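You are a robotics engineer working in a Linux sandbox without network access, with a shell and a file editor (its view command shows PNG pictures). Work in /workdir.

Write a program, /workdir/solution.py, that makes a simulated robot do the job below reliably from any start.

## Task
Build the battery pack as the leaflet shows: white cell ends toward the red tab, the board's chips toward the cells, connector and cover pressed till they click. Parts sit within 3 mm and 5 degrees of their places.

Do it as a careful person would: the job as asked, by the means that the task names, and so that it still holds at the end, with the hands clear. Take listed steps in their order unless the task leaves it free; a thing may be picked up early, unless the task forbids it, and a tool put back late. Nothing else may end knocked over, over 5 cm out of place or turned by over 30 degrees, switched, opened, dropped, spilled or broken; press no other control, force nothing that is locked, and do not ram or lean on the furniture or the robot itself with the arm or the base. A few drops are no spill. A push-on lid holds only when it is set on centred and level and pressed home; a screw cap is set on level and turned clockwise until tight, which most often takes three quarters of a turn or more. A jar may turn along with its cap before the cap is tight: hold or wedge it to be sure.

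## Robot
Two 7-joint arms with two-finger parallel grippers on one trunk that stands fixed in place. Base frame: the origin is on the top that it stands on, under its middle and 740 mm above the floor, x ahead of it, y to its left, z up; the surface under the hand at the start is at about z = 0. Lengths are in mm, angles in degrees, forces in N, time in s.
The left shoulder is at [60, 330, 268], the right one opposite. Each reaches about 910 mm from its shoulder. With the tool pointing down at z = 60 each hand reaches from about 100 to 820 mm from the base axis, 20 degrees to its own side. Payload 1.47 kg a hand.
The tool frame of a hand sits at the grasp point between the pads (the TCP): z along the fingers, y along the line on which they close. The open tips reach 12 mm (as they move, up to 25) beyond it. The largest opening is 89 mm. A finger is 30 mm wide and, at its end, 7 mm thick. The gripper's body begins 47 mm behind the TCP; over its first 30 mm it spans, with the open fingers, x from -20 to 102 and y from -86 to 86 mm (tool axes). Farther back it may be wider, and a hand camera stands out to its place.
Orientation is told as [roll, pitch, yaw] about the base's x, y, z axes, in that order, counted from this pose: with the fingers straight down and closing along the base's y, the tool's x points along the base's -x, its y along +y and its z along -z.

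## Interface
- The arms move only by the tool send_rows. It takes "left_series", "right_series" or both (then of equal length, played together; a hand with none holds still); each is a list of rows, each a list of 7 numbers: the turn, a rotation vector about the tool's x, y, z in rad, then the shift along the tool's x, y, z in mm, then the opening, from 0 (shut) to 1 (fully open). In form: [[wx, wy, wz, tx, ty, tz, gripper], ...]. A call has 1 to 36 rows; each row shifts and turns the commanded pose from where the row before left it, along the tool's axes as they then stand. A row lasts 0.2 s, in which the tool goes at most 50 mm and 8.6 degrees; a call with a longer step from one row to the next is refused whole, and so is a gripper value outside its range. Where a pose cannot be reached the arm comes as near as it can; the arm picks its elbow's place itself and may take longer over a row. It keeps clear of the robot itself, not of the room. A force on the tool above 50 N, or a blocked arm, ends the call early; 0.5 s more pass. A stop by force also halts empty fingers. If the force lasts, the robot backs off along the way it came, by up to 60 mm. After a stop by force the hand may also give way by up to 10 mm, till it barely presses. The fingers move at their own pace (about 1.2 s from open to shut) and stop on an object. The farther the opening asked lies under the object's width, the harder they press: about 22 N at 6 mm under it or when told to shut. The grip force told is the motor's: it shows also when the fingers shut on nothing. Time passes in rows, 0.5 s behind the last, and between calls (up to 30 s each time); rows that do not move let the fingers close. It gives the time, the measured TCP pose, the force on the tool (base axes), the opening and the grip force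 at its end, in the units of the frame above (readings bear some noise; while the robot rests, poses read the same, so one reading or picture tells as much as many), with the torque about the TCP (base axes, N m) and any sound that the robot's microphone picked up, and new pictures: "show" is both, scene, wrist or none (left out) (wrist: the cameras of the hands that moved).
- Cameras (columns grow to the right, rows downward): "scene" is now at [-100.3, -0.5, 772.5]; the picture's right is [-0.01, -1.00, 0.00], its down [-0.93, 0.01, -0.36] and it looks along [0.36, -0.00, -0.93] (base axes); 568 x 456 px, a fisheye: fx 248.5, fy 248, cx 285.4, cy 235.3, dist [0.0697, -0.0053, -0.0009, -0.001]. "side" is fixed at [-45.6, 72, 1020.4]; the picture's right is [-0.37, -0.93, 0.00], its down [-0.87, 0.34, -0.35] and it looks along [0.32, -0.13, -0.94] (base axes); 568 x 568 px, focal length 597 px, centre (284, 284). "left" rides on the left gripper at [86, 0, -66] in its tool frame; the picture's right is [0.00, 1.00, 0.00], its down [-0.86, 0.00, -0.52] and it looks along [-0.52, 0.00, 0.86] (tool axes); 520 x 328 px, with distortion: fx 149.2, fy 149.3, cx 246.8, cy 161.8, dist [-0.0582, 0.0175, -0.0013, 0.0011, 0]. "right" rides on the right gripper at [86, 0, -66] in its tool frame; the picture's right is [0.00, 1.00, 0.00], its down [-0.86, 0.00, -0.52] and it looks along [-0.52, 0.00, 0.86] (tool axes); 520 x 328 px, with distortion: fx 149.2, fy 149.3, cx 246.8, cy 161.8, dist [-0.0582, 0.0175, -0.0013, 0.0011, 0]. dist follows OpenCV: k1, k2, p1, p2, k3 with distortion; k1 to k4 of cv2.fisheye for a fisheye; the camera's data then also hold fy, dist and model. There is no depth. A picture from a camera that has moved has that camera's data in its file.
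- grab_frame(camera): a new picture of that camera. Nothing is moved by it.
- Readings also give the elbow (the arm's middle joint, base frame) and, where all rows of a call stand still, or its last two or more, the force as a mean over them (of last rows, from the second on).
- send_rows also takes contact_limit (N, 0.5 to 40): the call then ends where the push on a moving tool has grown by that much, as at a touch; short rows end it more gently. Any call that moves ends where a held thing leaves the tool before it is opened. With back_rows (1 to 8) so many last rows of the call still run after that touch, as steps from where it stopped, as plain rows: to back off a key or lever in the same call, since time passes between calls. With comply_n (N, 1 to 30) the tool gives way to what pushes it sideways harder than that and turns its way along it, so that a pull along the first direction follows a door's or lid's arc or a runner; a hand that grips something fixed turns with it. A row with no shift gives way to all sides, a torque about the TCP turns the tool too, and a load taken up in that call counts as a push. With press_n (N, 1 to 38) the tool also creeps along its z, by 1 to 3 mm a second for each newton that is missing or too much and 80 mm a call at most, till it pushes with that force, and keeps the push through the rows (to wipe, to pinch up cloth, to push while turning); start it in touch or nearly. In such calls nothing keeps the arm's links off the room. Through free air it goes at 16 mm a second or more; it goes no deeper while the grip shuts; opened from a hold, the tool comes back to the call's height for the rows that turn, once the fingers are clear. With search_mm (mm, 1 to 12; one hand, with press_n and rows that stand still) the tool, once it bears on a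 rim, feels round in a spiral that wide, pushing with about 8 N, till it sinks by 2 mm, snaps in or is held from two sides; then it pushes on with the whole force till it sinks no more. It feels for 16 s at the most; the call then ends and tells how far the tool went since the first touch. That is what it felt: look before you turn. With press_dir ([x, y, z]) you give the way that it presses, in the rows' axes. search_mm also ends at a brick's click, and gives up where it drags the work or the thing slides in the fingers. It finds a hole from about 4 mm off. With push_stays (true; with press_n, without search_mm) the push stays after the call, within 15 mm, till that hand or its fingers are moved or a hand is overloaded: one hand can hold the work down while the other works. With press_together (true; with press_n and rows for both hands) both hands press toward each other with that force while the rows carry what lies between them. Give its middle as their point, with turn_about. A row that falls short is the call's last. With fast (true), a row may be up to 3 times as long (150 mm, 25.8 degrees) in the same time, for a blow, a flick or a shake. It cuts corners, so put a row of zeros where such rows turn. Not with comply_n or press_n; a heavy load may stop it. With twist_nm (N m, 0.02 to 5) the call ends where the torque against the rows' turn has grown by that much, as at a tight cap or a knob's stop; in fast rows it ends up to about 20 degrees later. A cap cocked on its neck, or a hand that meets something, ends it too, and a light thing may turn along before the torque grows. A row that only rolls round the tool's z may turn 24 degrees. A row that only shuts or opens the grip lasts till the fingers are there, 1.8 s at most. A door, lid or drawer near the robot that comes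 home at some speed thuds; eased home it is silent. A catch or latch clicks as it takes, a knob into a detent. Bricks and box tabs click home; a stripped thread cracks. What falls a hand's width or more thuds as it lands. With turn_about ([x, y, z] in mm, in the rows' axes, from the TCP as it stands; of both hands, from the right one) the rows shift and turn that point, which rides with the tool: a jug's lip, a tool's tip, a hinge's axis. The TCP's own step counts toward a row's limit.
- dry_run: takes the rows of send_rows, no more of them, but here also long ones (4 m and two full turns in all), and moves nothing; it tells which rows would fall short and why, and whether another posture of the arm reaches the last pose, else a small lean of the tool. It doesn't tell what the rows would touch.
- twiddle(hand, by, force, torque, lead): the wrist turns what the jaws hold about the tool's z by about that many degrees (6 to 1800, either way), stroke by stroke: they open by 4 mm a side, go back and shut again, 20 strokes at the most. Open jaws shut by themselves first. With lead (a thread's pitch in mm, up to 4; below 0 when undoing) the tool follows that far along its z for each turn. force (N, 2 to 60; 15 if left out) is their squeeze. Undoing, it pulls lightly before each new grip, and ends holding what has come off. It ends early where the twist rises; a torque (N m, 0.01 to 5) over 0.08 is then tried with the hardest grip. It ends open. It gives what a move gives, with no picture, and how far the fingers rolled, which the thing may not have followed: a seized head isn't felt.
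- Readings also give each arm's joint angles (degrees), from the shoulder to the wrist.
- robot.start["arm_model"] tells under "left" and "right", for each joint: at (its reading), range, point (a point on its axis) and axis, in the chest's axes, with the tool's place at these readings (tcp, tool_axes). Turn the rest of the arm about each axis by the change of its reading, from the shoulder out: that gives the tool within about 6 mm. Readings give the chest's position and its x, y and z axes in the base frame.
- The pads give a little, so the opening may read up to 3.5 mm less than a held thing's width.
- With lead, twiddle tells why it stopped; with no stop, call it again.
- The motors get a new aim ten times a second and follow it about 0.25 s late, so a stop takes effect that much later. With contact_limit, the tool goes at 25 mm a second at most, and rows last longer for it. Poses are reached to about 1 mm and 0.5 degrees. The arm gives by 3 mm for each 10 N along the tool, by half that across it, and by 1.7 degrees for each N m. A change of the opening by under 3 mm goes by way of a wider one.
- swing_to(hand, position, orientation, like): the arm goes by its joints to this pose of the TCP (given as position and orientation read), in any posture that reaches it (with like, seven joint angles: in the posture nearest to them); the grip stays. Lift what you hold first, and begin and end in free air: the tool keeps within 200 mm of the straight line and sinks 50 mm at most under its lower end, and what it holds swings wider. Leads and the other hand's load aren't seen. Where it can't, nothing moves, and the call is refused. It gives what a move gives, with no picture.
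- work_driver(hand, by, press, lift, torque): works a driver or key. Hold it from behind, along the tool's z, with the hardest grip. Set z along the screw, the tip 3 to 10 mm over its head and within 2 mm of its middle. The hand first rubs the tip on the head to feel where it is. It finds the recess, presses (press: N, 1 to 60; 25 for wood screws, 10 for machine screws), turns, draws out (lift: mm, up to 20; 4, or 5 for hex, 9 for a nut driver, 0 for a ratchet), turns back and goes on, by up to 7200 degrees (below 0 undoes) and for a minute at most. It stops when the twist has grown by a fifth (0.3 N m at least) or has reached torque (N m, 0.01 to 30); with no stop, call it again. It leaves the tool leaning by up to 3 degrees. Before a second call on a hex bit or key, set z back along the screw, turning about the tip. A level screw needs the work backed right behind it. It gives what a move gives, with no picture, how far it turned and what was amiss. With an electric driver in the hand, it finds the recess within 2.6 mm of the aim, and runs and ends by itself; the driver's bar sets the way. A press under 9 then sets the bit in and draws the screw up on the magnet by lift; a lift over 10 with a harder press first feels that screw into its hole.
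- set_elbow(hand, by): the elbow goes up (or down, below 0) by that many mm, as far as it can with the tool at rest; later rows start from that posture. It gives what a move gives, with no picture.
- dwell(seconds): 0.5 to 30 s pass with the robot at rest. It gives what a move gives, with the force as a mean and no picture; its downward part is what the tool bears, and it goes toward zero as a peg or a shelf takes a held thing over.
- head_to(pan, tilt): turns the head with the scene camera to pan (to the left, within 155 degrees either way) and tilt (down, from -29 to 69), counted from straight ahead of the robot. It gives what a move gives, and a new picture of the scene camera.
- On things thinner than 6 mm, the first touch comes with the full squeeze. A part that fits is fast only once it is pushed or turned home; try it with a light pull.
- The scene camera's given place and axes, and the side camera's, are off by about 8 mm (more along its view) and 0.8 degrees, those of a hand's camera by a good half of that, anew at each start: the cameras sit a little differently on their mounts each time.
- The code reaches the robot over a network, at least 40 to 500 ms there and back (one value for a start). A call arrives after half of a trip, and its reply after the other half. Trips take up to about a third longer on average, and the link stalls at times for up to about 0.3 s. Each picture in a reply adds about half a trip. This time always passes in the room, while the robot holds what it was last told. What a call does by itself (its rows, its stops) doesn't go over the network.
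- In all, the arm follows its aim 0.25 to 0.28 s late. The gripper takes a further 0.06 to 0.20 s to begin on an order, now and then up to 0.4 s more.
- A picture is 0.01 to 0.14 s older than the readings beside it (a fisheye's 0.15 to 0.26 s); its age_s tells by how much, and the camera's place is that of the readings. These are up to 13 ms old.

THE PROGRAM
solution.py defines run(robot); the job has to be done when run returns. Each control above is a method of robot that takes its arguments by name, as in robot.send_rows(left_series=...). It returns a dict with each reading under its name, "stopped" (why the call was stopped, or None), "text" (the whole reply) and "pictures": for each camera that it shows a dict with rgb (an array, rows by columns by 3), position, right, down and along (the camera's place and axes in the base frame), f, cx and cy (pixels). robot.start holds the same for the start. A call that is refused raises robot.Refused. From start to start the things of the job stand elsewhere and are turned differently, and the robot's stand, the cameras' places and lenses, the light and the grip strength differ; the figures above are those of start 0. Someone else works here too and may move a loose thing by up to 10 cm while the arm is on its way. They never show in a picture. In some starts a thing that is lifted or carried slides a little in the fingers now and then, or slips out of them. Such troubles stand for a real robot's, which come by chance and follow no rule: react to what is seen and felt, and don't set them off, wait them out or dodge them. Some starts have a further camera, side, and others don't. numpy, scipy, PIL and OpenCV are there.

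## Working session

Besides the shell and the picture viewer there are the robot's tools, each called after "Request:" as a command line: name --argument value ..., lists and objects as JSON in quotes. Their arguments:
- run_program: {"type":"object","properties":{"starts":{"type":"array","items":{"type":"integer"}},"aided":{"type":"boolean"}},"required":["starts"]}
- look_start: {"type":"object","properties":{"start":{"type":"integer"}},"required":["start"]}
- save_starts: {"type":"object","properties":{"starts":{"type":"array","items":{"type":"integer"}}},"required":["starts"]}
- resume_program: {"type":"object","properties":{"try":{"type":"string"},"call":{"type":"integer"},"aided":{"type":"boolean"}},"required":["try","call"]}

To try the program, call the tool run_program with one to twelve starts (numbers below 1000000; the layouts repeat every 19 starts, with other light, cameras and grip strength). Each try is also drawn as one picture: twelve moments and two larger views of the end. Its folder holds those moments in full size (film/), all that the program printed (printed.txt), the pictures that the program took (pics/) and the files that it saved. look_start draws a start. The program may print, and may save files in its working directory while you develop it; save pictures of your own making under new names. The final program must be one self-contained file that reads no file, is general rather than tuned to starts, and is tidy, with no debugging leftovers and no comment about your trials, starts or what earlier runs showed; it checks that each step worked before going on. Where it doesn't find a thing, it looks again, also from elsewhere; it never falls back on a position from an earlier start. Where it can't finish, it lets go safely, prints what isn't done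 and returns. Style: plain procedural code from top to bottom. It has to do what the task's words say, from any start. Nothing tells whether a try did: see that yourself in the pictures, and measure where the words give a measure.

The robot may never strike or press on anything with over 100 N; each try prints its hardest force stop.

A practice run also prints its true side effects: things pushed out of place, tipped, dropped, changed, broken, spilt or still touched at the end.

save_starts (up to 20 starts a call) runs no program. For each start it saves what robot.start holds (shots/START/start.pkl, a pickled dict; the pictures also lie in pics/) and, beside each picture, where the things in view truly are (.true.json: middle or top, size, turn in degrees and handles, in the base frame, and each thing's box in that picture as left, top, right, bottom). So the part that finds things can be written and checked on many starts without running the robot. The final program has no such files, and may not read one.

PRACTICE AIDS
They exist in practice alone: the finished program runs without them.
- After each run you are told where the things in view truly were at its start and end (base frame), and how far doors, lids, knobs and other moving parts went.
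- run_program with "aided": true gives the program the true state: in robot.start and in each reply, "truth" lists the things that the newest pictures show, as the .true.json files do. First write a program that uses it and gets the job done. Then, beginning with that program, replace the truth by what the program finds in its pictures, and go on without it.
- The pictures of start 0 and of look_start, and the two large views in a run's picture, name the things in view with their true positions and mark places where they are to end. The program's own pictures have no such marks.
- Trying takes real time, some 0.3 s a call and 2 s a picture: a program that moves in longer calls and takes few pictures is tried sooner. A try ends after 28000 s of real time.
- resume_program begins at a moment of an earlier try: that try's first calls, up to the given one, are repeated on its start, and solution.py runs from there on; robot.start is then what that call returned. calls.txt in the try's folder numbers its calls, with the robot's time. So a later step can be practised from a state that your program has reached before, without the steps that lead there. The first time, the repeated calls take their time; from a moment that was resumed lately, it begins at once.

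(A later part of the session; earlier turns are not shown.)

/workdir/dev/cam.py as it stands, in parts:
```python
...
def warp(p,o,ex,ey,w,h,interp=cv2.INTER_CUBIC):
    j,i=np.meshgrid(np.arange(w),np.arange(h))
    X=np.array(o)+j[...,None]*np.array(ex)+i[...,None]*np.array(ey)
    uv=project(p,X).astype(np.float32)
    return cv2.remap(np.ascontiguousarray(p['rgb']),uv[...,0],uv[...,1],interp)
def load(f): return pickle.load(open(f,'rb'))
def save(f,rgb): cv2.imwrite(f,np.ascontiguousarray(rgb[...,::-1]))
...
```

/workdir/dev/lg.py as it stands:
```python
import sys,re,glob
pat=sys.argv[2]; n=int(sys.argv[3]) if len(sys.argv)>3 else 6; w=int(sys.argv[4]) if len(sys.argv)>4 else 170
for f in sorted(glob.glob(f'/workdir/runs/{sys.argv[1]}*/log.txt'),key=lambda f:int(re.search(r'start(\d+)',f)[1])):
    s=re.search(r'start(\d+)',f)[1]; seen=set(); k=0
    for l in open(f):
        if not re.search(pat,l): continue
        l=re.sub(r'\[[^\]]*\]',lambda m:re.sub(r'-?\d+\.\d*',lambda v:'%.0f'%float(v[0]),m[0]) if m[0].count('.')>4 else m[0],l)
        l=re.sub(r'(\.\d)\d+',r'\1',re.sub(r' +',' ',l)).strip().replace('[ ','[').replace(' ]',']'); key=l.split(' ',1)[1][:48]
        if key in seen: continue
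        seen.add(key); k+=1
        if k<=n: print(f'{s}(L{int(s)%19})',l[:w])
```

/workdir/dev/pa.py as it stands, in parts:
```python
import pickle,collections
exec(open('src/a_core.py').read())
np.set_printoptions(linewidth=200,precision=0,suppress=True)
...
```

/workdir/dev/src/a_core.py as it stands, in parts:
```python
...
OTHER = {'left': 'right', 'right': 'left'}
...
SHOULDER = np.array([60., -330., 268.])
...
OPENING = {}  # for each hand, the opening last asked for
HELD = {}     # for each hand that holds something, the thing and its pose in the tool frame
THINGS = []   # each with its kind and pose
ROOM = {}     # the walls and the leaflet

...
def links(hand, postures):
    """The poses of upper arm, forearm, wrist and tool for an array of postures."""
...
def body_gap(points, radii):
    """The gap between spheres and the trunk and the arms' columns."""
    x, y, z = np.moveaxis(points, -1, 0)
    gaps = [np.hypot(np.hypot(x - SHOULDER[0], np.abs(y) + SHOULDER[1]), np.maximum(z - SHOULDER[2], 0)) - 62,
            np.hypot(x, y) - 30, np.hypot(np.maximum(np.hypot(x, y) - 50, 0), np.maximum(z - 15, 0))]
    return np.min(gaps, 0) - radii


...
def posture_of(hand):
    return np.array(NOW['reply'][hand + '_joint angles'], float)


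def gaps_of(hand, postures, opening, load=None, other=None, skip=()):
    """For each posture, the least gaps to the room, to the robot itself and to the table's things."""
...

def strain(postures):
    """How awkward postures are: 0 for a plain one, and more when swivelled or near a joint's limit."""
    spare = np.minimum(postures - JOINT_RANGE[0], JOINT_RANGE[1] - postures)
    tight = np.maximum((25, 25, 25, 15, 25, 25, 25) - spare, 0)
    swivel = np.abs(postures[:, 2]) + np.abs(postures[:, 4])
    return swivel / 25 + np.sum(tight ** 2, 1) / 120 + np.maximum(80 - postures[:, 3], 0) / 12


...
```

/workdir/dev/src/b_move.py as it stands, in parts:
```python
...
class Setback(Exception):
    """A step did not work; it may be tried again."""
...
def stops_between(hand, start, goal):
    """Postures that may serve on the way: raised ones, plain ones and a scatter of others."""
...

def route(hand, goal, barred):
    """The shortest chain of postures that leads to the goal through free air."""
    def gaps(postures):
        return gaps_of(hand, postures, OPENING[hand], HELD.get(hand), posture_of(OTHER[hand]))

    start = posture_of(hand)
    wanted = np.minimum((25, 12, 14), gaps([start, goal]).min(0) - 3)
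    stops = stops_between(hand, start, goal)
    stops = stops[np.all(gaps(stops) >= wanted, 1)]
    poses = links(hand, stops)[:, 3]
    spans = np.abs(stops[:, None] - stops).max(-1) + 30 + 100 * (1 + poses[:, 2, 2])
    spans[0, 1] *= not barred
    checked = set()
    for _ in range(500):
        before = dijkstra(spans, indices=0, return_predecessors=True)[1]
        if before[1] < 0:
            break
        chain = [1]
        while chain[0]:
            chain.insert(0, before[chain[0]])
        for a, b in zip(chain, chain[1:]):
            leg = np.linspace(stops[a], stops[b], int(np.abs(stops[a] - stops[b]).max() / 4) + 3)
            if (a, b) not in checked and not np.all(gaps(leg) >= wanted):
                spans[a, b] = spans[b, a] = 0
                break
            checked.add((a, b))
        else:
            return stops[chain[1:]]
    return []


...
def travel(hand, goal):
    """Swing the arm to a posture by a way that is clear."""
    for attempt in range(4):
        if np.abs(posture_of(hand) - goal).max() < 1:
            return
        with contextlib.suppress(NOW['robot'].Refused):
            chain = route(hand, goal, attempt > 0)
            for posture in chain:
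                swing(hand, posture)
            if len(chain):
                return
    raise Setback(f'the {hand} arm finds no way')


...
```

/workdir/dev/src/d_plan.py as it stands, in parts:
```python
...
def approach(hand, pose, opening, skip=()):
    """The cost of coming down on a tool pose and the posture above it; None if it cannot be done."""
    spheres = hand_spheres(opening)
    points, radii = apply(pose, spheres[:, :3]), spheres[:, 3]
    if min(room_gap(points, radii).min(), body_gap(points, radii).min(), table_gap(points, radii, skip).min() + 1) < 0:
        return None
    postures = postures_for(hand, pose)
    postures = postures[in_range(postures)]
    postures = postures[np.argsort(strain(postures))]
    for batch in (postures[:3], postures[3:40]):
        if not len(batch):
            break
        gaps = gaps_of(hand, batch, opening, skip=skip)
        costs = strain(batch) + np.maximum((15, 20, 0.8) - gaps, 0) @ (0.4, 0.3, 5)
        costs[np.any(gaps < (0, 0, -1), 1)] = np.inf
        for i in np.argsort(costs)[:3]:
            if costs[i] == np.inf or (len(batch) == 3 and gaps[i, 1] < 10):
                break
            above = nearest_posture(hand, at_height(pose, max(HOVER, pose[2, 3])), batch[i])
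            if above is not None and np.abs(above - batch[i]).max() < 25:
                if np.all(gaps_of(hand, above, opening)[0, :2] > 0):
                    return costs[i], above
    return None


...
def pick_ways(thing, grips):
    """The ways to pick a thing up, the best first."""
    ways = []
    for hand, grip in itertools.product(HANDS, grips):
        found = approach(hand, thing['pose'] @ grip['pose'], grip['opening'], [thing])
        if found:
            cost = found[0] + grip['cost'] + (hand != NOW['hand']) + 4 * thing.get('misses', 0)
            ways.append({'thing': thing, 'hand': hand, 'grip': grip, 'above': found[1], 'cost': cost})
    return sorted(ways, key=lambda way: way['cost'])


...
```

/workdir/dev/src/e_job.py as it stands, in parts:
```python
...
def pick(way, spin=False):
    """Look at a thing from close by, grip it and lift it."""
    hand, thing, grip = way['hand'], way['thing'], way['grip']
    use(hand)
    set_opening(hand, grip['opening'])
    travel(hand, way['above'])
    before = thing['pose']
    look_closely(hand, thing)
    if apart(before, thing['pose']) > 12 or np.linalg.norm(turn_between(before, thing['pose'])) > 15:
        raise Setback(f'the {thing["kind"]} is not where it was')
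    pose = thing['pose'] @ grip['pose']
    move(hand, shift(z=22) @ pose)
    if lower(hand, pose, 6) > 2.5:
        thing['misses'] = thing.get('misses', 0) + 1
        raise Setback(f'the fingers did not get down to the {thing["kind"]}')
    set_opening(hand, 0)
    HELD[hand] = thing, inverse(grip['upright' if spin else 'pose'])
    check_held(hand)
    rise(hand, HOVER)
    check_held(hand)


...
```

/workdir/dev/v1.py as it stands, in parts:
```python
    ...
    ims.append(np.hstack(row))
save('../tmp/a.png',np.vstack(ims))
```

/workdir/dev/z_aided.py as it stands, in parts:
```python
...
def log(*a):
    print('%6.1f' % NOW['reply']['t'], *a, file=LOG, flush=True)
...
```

```bash
cd /workdir/dev; export OMP_NUM_THREADS=1
python3 - <<'E'
s=open('src/a_core.py').read()
s=s.replace("np.maximum(z - SHOULDER[2], 0)) - 62,\n            np.hypot(x, y) - 30,","np.maximum(z - SHOULDER[2], 0)) - 72,\n            np.hypot(x, y) - 32,")
s=s.replace("THINGS = []   # each with its kind and pose\n","BARRED = []   # hands with postures that did not work\nTHINGS = []   # each with its kind and pose\n")
s=s.replace('''def strain(postures):
    """How awkward postures are: 0 for a plain one, and more when swivelled or near a joint's limit."""
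''','''def strain(hand, postures):
    """How awkward postures are: 0 for a plain one; more when swivelled, stretched, near a limit or barred."""
''')
s=s.replace('''    return swivel / 25 + np.sum(tight ** 2, 1) / 120 + np.maximum(80 - postures[:, 3], 0) / 12
''','''    straight = np.maximum(80 - postures[:, 3], 0) / 12 + np.maximum(25 - np.abs(postures[:, 5]), 0) / 8
    barred = sum(12 * (np.abs(postures - posture).max(1) < 15) for side, posture in BARRED if side == hand)
    return swivel / 25 + np.sum(tight ** 2, 1) / 120 + straight + barred
''')
open('src/a_core.py','w').write(s)
s=open('src/d_plan.py').read()
s=s.replace('strain(postures)','strain(hand, postures)').replace('strain(batch)','strain(hand, batch)').replace('@ (0.4, 0.3, 5)','@ (0.4, 0.5, 5)').replace(" + 4 * thing.get('misses', 0)","")
open('src/d_plan.py','w').write(s)
s=open('src/b_move.py').read()
a=s.index('def route('); b=s.index("    poses = links(hand, stops)")
s=s[:a]+'''def route(hand, goal, direct):
    """The shortest chain of postures that leads to the goal through free air."""
    def gaps(postures):
        return gaps_of(hand, postures, OPENING[hand], HELD.get(hand), posture_of(OTHER[hand]))

    def clear(postures):
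        away = np.abs(postures[:, None] - ends).max(-1)[..., None]
        return np.all(gaps(postures) >= np.minimum((25, 10, 14), (end_gaps - 3 + away / 4).min(1)), 1)

    ends = np.array([posture_of(hand), goal])
    end_gaps = gaps(ends)
    if end_gaps[1].min() < -3:
        return []
    stops = stops_between(hand, *ends)
    stops = stops[clear(stops)]
'''+s[b:]
s=s.replace("spans[0, 1] *= not barred","spans[0, 1] *= direct").replace("not np.all(gaps(leg) >= wanted)","not np.all(clear(leg))").replace("route(hand, goal, attempt > 0)","route(hand, goal, attempt == 0)")
s=s.replace("    raise Setback(f'the {hand} arm finds no way')","    BARRED.append((hand, goal))\n    raise Setback(f'the {hand} arm finds no way')")
open('src/b_move.py','w').write(s)
s=open('src/e_job.py').read()
s=s.replace("        thing['misses'] = thing.get('misses', 0) + 1\n","        BARRED.append((hand, way['above']))\n")
open('src/e_job.py','w').write(s)
E
cat > v2.py <<'E'
from cam import *
import glob
ims=[]
for s in(19,20,24,26,29,30,31,32,33,34,36,37):
    d=load(sorted(glob.glob(f'../runs/012_start{s}/*scene.pkl'))[0]); p=d['pic']
    im=warp(p,[800,700,5],[0,-3,0],[-3,0,0],500,320); cv2.putText(im,f'{s} {d["read"].get("head pan, tilt")}',(5,20),0,.6,(255,255,0),2); ims.append(im)
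save('../tmp/a.png',np.vstack([np.hstack(ims[i:i+3]) for i in range(0,12,3)]))
E
python3 v2.py
```

```text
(no output)
```

View /workdir/tmp/a.png

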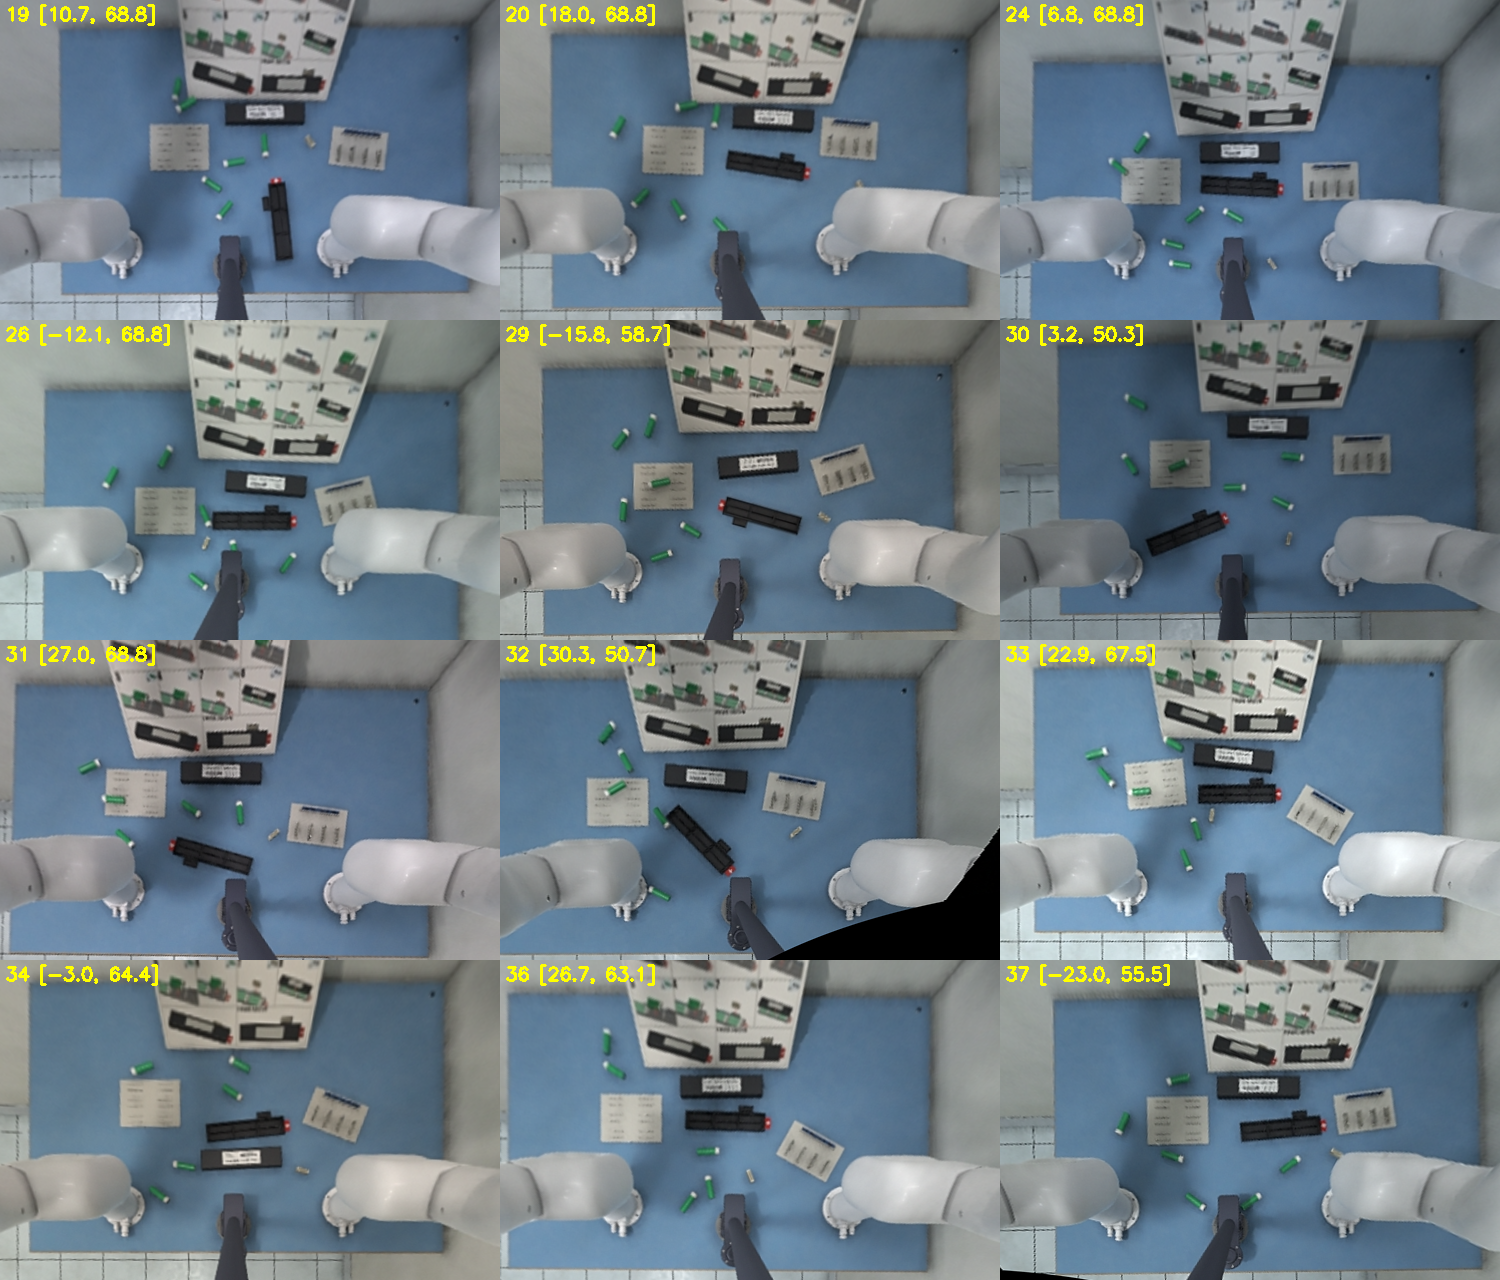

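```bash
cd /workdir/dev; export OMP_NUM_THREADS=1; grep -c "move shell" ../runs/012_start34/log.txt
cat > v3.py <<'E'
from cam import *
import glob
for s in(20,24,26,29,30,31,32,33,34,36,37):
    last={}; 
    for f in sorted(glob.glob(f'../runs/012_start{s}/*.pkl')):
        d=load(f)
        for o in d['truth']:
            n=o['name']
            if n in('battery shell','battery cover','slotted plate holder','ribbed cell holder','connector block','leaflet','protection board'):
                c=np.array(o['centre'])
                if n in last and np.linalg.norm(c-last[n])>6 and (n in('battery shell','leaflet') or 'holder' in n or not d['held'] and 'S.' not in f and abs(c[2]-last[n][2])<0.6): print(s,f[-22:],d['read']['t'],n,last[n],c,o['yaw'])
                last[n]=c
print(d['truth'][0], {k:v for k,v in d['pic'].items() if k!='rgb'})
for f in glob.glob('../runs/012_start*/*lost.pkl'):
    d=load(f); print(f[8:],[(o['name'][-5:],o['centre'],o['yaw'],o['tilt'],o['size']) for o in d['truth'] if 'plate' in o['name'] and 'holder' not in o['name'] and o['tilt']>3 or 'battery cell' in o['name'] and o['centre'][2] not in (9,12,13)])
E
python3 v3.py; python3 lg.py 012 "insert (plate|board) short (-?[2-9]|1[0-9])|insert cell short [2-9]|insert co|more" 9 100 | head -40
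```

```text
0
20 _start20/068_cover.pkl 480.5 connector block [ 232. -399.    8.] [ 218. -377.    8.] -142.0
30 _start30/003_shell.pkl 32.6 battery shell [173. 133.   6.] [214.  96.   6.] -69.0
34 12_start34/007_cal.pkl 24.2 battery shell [302. -42.   6.] [318.  23.   6.] -85.0
{'name': 'battery shell', 'centre': [302.0, -158.0, 6.0], 'size': [252.0, 74.0, 12.0], 'yaw': -86.0, 'tilt': 0, 'foot_top_z': [0.0, 12.0]} {'position': array([-88.6, -30.4, 788.4]), 'right': array([-0.3908, -0.9205,  0.    ]), 'down': array([-0.7583,  0.322 , -0.5669]), 'along': array([ 0.5218, -0.2216, -0.8238]), 'f': 248.5, 'cx': 285.4, 'cy': 235.3, 'fy': 248.0, 'dist': array([ 0.0697, -0.0053, -0.0009, -0.001 ]), 'model': 'fisheye', 'age_s': 0.217}
012_start37/042_lost.pkl []
012_start31/033_lost.pkl []
012_start31/055_lost.pkl []
012_start30/035_lost.pkl []
012_start36/027_lost.pkl [('plate', [367.0, 64.0, 12.0], -179.0, 82, [3.0, 40.0, 18.0])]
012_start36/060_lost.pkl [('plate', [364.0, 61.0, 11.0], -179.0, 87, [3.0, 40.0, 18.0]), ('plate', [309.0, -83.0, 18.0], 86.0, 21, [3.0, 40.0, 18.0])]
012_start36/057_lost.pkl [('plate', [364.0, 61.0, 11.0], -179.0, 87, [3.0, 40.0, 18.0]), ('plate', [309.0, -83.0, 18.0], 86.0, 21, [3.0, 40.0, 18.0])]
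012_start36/045_lost.pkl [('plate', [364.0, 61.0, 11.0], -179.0, 87, [3.0, 40.0, 18.0]), ('plate', [309.0, -83.0, 18.0], 86.0, 21, [3.0, 40.0, 18.0])]
012_start32/047_lost.pkl []
012_start34/048_lost.pkl []
20(L1) 115.5 insert plate short 4.2 None [0.7, 0.5, 0.2]
20(L1) 218.4 insert board short 2.6 None [-0.4, -0.6, 0.3]
20(L1) 499.0 insert cover short 6.7 snap [-0.4, -0.6, 0.7]
24(L5) 436.5 insert cover short 0.4 snap [-1.9, -0.6, 0.7]
26(L7) 178.9 insert plate short 8.3 None [0.4, 0.0, 0.0]
26(L7) 330.8 insert cell short 7.0 None [-0.7, -0.2, 2.0]
26(L7) 358.7 insert cell short 4.4 None [-0.2, -0.5, 0.4]
26(L7) 537.0 insert connector short -0.6 None [-1.5, -0.9, 4.0]
26(L7) 538.4 more 3 -0.6 snap [-0.5, -0.7, 4.0]
26(L7) 563.0 insert cover short 0.1 snap [-1.1, 3.7, 5.2]
29(L10) 540.8 insert connector short 0.2 None [0.8, 0.3, 0.8]
29(L10) 543.3 more 3 -0.3 snap [1.3, 2.4, 7.2]
29(L10) 574.8 insert cover short 0.0 snap [-1.8, 2.8, 5.6]
30(L11) 425.5 insert connector short 3.6 None [-0.1, -0.1, 1.1]
30(L11) 429.2 more 3 -0.7 snap [1.3, 0.8, 7.7]
30(L11) 455.4 insert cover short 0.6 snap [-2.1, 3.5, 6.2]
31(L12) 498.8 insert connector short 1.0 None [-0.9, -0.4, 1.9]
31(L12) 501.7 more 3 0.5 None [-1.4, -4.4, 8.0]
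31(L12) 503.4 more 4.5 0.3 None [-0.5, -6.1, 11.7]
31(L12) 505.1 more 6 0.2 None [0.1, -7.4, 13.9]
31(L12) 535.8 insert cover short 4.9 snap [0.3, 1.1, 0.0]
32(L13) 222.3 insert board short 7.9 None [-0.4, 0.8, -0.5]
32(L13) 403.2 insert connector short 1.3 None [-0.8, 0.8, 1.6]
32(L13) 405.8 more 3 0.8 None [-1.9, 3.4, 11.6]
32(L13) 407.2 more 4.5 0.7 None [-2.8, 5.5, 17.8]
32(L13) 408.7 more 6 0.5 None [-3.0, 6.9, 19.6]
32(L13) 435.4 insert cover short 6.5 snap [-0.5, 0.2, -1.0]
33(L14) 352.5 insert connector short 1.0 None [-0.1, 0.8, 1.3]
33(L14) 355.1 more 3 0.8 None [-3.9, -0.5, 7.5]
33(L14) 356.4 more 4.5 0.7 None [-4.8, -1.4, 12.0]
33(L14) 357.8 more 6 0.6 None [-3.0, -3.4, 15.4]
33(L14) 380.7 insert cover short -0.1 snap [-1.6, -2.6, 6.3]
34(L15) 233.3 insert board short 6.8 None [0.4, 0.0, 1.1]
34(L15) 417.7 insert connector short 1.2 None [-0.3, 0.1, 0.6]
34(L15) 420.4 more 3 0.7 None [-2.5, 5.5, 9.8]
34(L15) 421.9 more 4.5 0.6 None [-3.5, 4.9, 13.1]
34(L15) 423.4 more 6 0.5 None [-3.5, 8.4, 16.3]
34(L15) 449.3 insert cover short 0.0 snap [0.8, -1.1, 4.6]
36(L17) 263.8 insert plate short 10.1 None [0.4, -0.3, 1.6]
36(L17) 294.1 insert board short 9.6 None [-0.2, -0.3, -0.1]
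```

```bash
cd /workdir/runs; for s in 20 26 32 34 36; do grep -A3 -E "insert (plate|board) short ([2-9]|1[0-9])|insert cell short [2-9]" 012_start$s/log.txt | grep -E "insert|seated" | sed "s/  */ /g; s/^/$s/" | cut -c1-80; done; grep -h "seated conn" 012*/log.txt | sed "s/  */ /g" | tr '\n' ';'; grep -h "insert plate" 012*/log.txt | awk '{printf "%s ",$5}'; echo; grep -h "insert board" 012*/log.txt | awk '{printf "%s ",$5}'; echo; grep -h "seated board" 012*/log.txt | sed "s/  */ /g" | tr '\n' ';'
```

```text
20 115.5 insert plate short 4.2 None [0.7, 0.5, 0.2]
20 120.2 seated plate [ 0.2 -0.6 0. ]
20 141.2 insert plate short 1.6 None [0.0, -0.4, 0.5]
20 218.4 insert board short 2.6 None [-0.4, -0.6, 0.3]
20 223.1 seated board [-0.3 0.2 0. ]
20 244.1 insert cell short -0.2 None [0.2, -0.2, -0.1]
26 178.9 insert plate short 8.3 None [0.4, 0.0, 0.0]
26 183.7 seated plate [-0.5 0.2 4. ]
26 330.8 insert cell short 7.0 None [-0.7, -0.2, 2.0]
26 335.6 seated cell [-0.9 1.2 19.3]
26 358.7 insert cell short 4.4 None [-0.2, -0.5, 0.4]
26 363.0 seated cell [-0.3 0.1 16.7]
32 222.3 insert board short 7.9 None [-0.4, 0.8, -0.5]
32 226.8 seated board [ 0.5 -0.1 0. ]
34 233.3 insert board short 6.8 None [0.4, 0.0, 1.1]
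34 238.1 seated board [-0.6 0.2 0. ]
34 262.1 insert cell short -0.8 None [0.3, -0.1, -0.3]
36 263.8 insert plate short 10.1 None [0.4, -0.3, 1.6]
36 269.5 seated plate [-3.3 0.9 6. ]
36 294.1 insert board short 9.6 None [-0.2, -0.3, -0.1]
36 299.9 seated board [0.3 0.3 0. ]
 543.5 seated connector [-0.5 -0.1 0. ]; 549.0 seated connector [-0.3 0.1 1. ]; 433.9 seated connector [0.1 0.3 1. ]; 511.7 seated connector [0.9 0.4 1. ]; 413.7 seated connector [ 0.3 -0.3 1. ]; 362.7 seated connector [-0.5 -0.1 1. ]; 429.2 seated connector [0.2 0.5 1. ]; 513.5 seated connector [ 0. -0.2 1. ]; 371.5 seated connector [-0.4 0.4 1. ];4.2 1.6 1.5 1.7 1.4 1.7 1.6 1.3 1.2 1.6 8.3 1.2 1.5 1.5 1.6 1.7 1.6 1.7 1.5 1.7 1.8 1.5 1.6 1.4 1.7 1.5 1.3 1.5 1.5 1.7 1.3 1.6 1.7 1.3 1.9 10.1 1.7 1.4 1.4 1.8 
2.6 1.4 1.5 1.6 1.6 1.6 7.9 1.6 6.8 9.6 1.6 
 223.1 seated board [-0.3 0.2 0. ]; 226.7 seated board [-0.1 -0. 0. ]; 248.7 seated board [-0.5 0.4 0. ]; 270.7 seated board [0.1 0.5 0. ]; 255.3 seated board [-0.6 -0.7 0. ]; 277.8 seated board [-0.4 -0.6 0. ]; 226.8 seated board [ 0.5 -0.1 0. ]; 212.4 seated board [-0.5 0.4 0. ]; 238.1 seated board [-0.6 0.2 0. ]; 299.9 seated board [0.3 0.3 0. ]; 198.6 seated board [0.2 0. 0. ];
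```

```bash
cd /workdir/dev; export OMP_NUM_THREADS=1; cat > v4.py <<'E'
from cam import *
import glob
ims=[]
pick=[(20,'connector',0),(24,'connector',0),(29,'connector',0),(31,'connector',0),(33,'connector',0),(36,'connector',0),(29,'connectorS',0),(31,'connectorS',0),(36,'lost',0),(36,'plateS',2),(26,'plateS',2),(33,'boardS',0),(33,'board',0),(37,'board',0),(30,'plate',0),(34,'plate',2)]
for s,n,i in pick:
    f=sorted(glob.glob(f'../runs/012_start{s}/*_{n}.pkl'))[i]; d=load(f)
    im=cv2.resize(np.ascontiguousarray(d['pic']['rgb'][90:200,170:330]),None,fx=2.4,fy=2.4,interpolation=cv2.INTER_CUBIC); cv2.putText(im,f'{s} {n}',(5,20),0,.6,(255,255,0),2); ims.append(im)
save('../tmp/a.png',np.vstack([np.hstack(ims[i:i+4]) for i in range(0,16,4)]))
E
python3 v4.py
```

```text
(no output)
```

View /workdir/tmp/a.png

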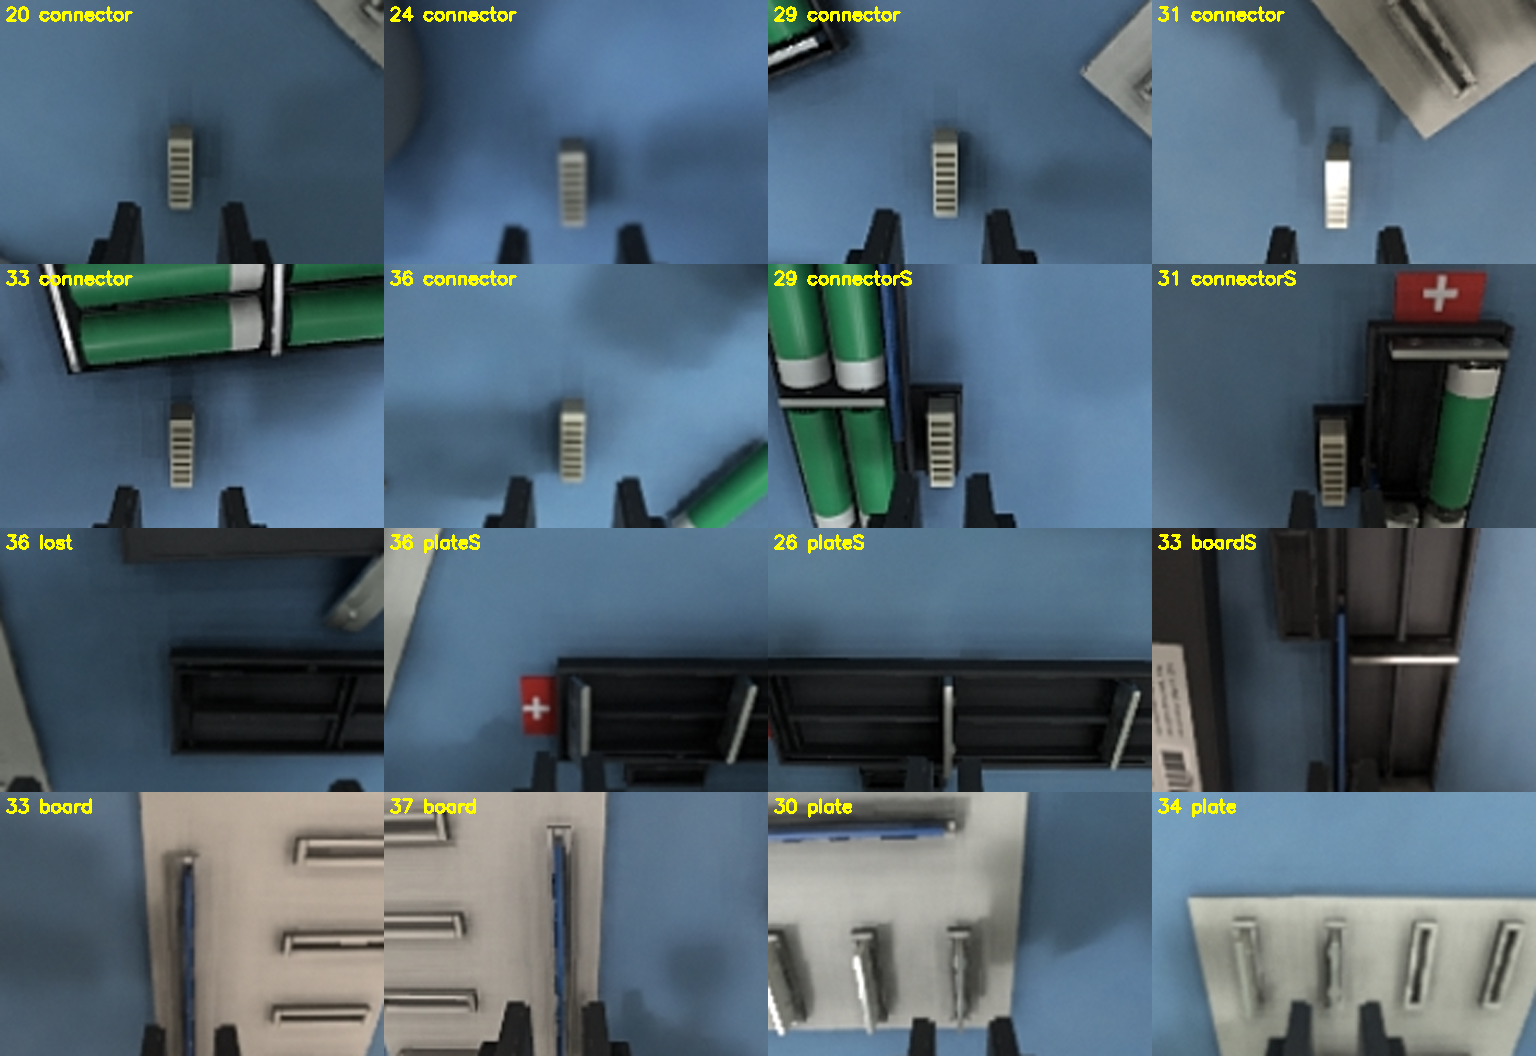

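```bash
cd /workdir/dev; export OMP_NUM_THREADS=1; cat > v5.py <<'E'
from cam import *
import glob
fs=sorted(glob.glob('../runs/012_start*/*.pkl'))+sorted(glob.glob('../runs/011_start*/*[ac].pkl'))
H=np.zeros((200,240)); H2=np.zeros((200,240)); M=[]
for f in fs[::3]:
    d=load(f); p=d['pic']; rgb=p['rgb'].astype(np.float32)
    if p['model']=='fisheye': rgb=rgb[130:300,170:420]
    else: rgb=rgb[:180]
    x=np.log(rgb+8); b=x[...,2]-x[...,0]; g=x[...,1]-(x[...,0]+x[...,2])/2
    m=(b>0.4)&(g<0.2)
    if m.sum()<500: print(f); continue
    t=np.median(x[m],0); M.append([*np.exp(t)-8,t[2]-t[0],t[1]-(t[0]+t[2])/2]); x=x-t
    b=x[...,2]-x[...,0]; g=x[...,1]-(x[...,0]+x[...,2])/2; l=x.mean(-1)
    H+=np.histogram2d(-l.ravel(),b.ravel(),(200,240),((-1.2,2),(-2.4,1.2)))[0]; H2+=np.histogram2d(-g.ravel(),b.ravel(),(200,240),((-1.2,.8),(-2.4,1.2)))[0]
print(np.percentile(M,[0,5,50,95,100],axis=0).round(2))
ims=[]
for h,(lo,hi) in((H,(-1.2,2)),(H2,(-1.2,.8))):
    im=cv2.resize(cv2.applyColorMap((np.log1p(h)/np.log1p(h.max())*255).astype(np.uint8),cv2.COLORMAP_TURBO),None,fx=2.6,fy=2.6,interpolation=0)
    for v in np.arange(-2.4,1.2,.4): X=int((v+2.4)/3.6*624); cv2.line(im,(X,0),(X,520),(200,200,200)); cv2.putText(im,'%.1f'%v,(X,515),0,.45,(255,255,255))
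    for v in np.arange(lo,hi,.4): Y=int((v-lo)/(hi-lo)*520); cv2.line(im,(0,Y),(624,Y),(200,200,200)); cv2.putText(im,'%.1f'%-v,(0,Y+12),0,.45,(255,255,255))
    ims.append(im)
cv2.imwrite('../tmp/a.png',np.hstack(ims))
E
python3 v5.py
```

```text
../runs/012_start31/052_shell.pkl
../runs/012_start33/015_view.pkl
../runs/012_start33/018_cal.pkl
../runs/012_start33/021_cal.pkl
../runs/012_start33/024_cal.pkl
../runs/012_start33/027_shell.pkl
../runs/012_start33/030_shell.pkl
../runs/012_start33/033_shell.pkl
../runs/012_start33/036_shell.pkl
../runs/012_start33/039_shell.pkl
../runs/012_start33/048_shell.pkl
../runs/011_start104/C0a.pkl
[[ 7.0000e+00  2.2000e+01  3.5000e+01  4.0000e-01 -2.0000e-02]
 [ 5.8000e+01  7.9900e+01  9.9450e+01  4.1000e-01  2.0000e-02]
 [ 8.3000e+01  1.1100e+02  1.3800e+02  4.7000e-01  4.0000e-02]
 [ 1.0300e+02  1.3855e+02  1.7255e+02  5.7000e-01  6.0000e-02]
 [ 1.4200e+02  1.9000e+02  2.2600e+02  1.1600e+00  1.4000e-01]]
```

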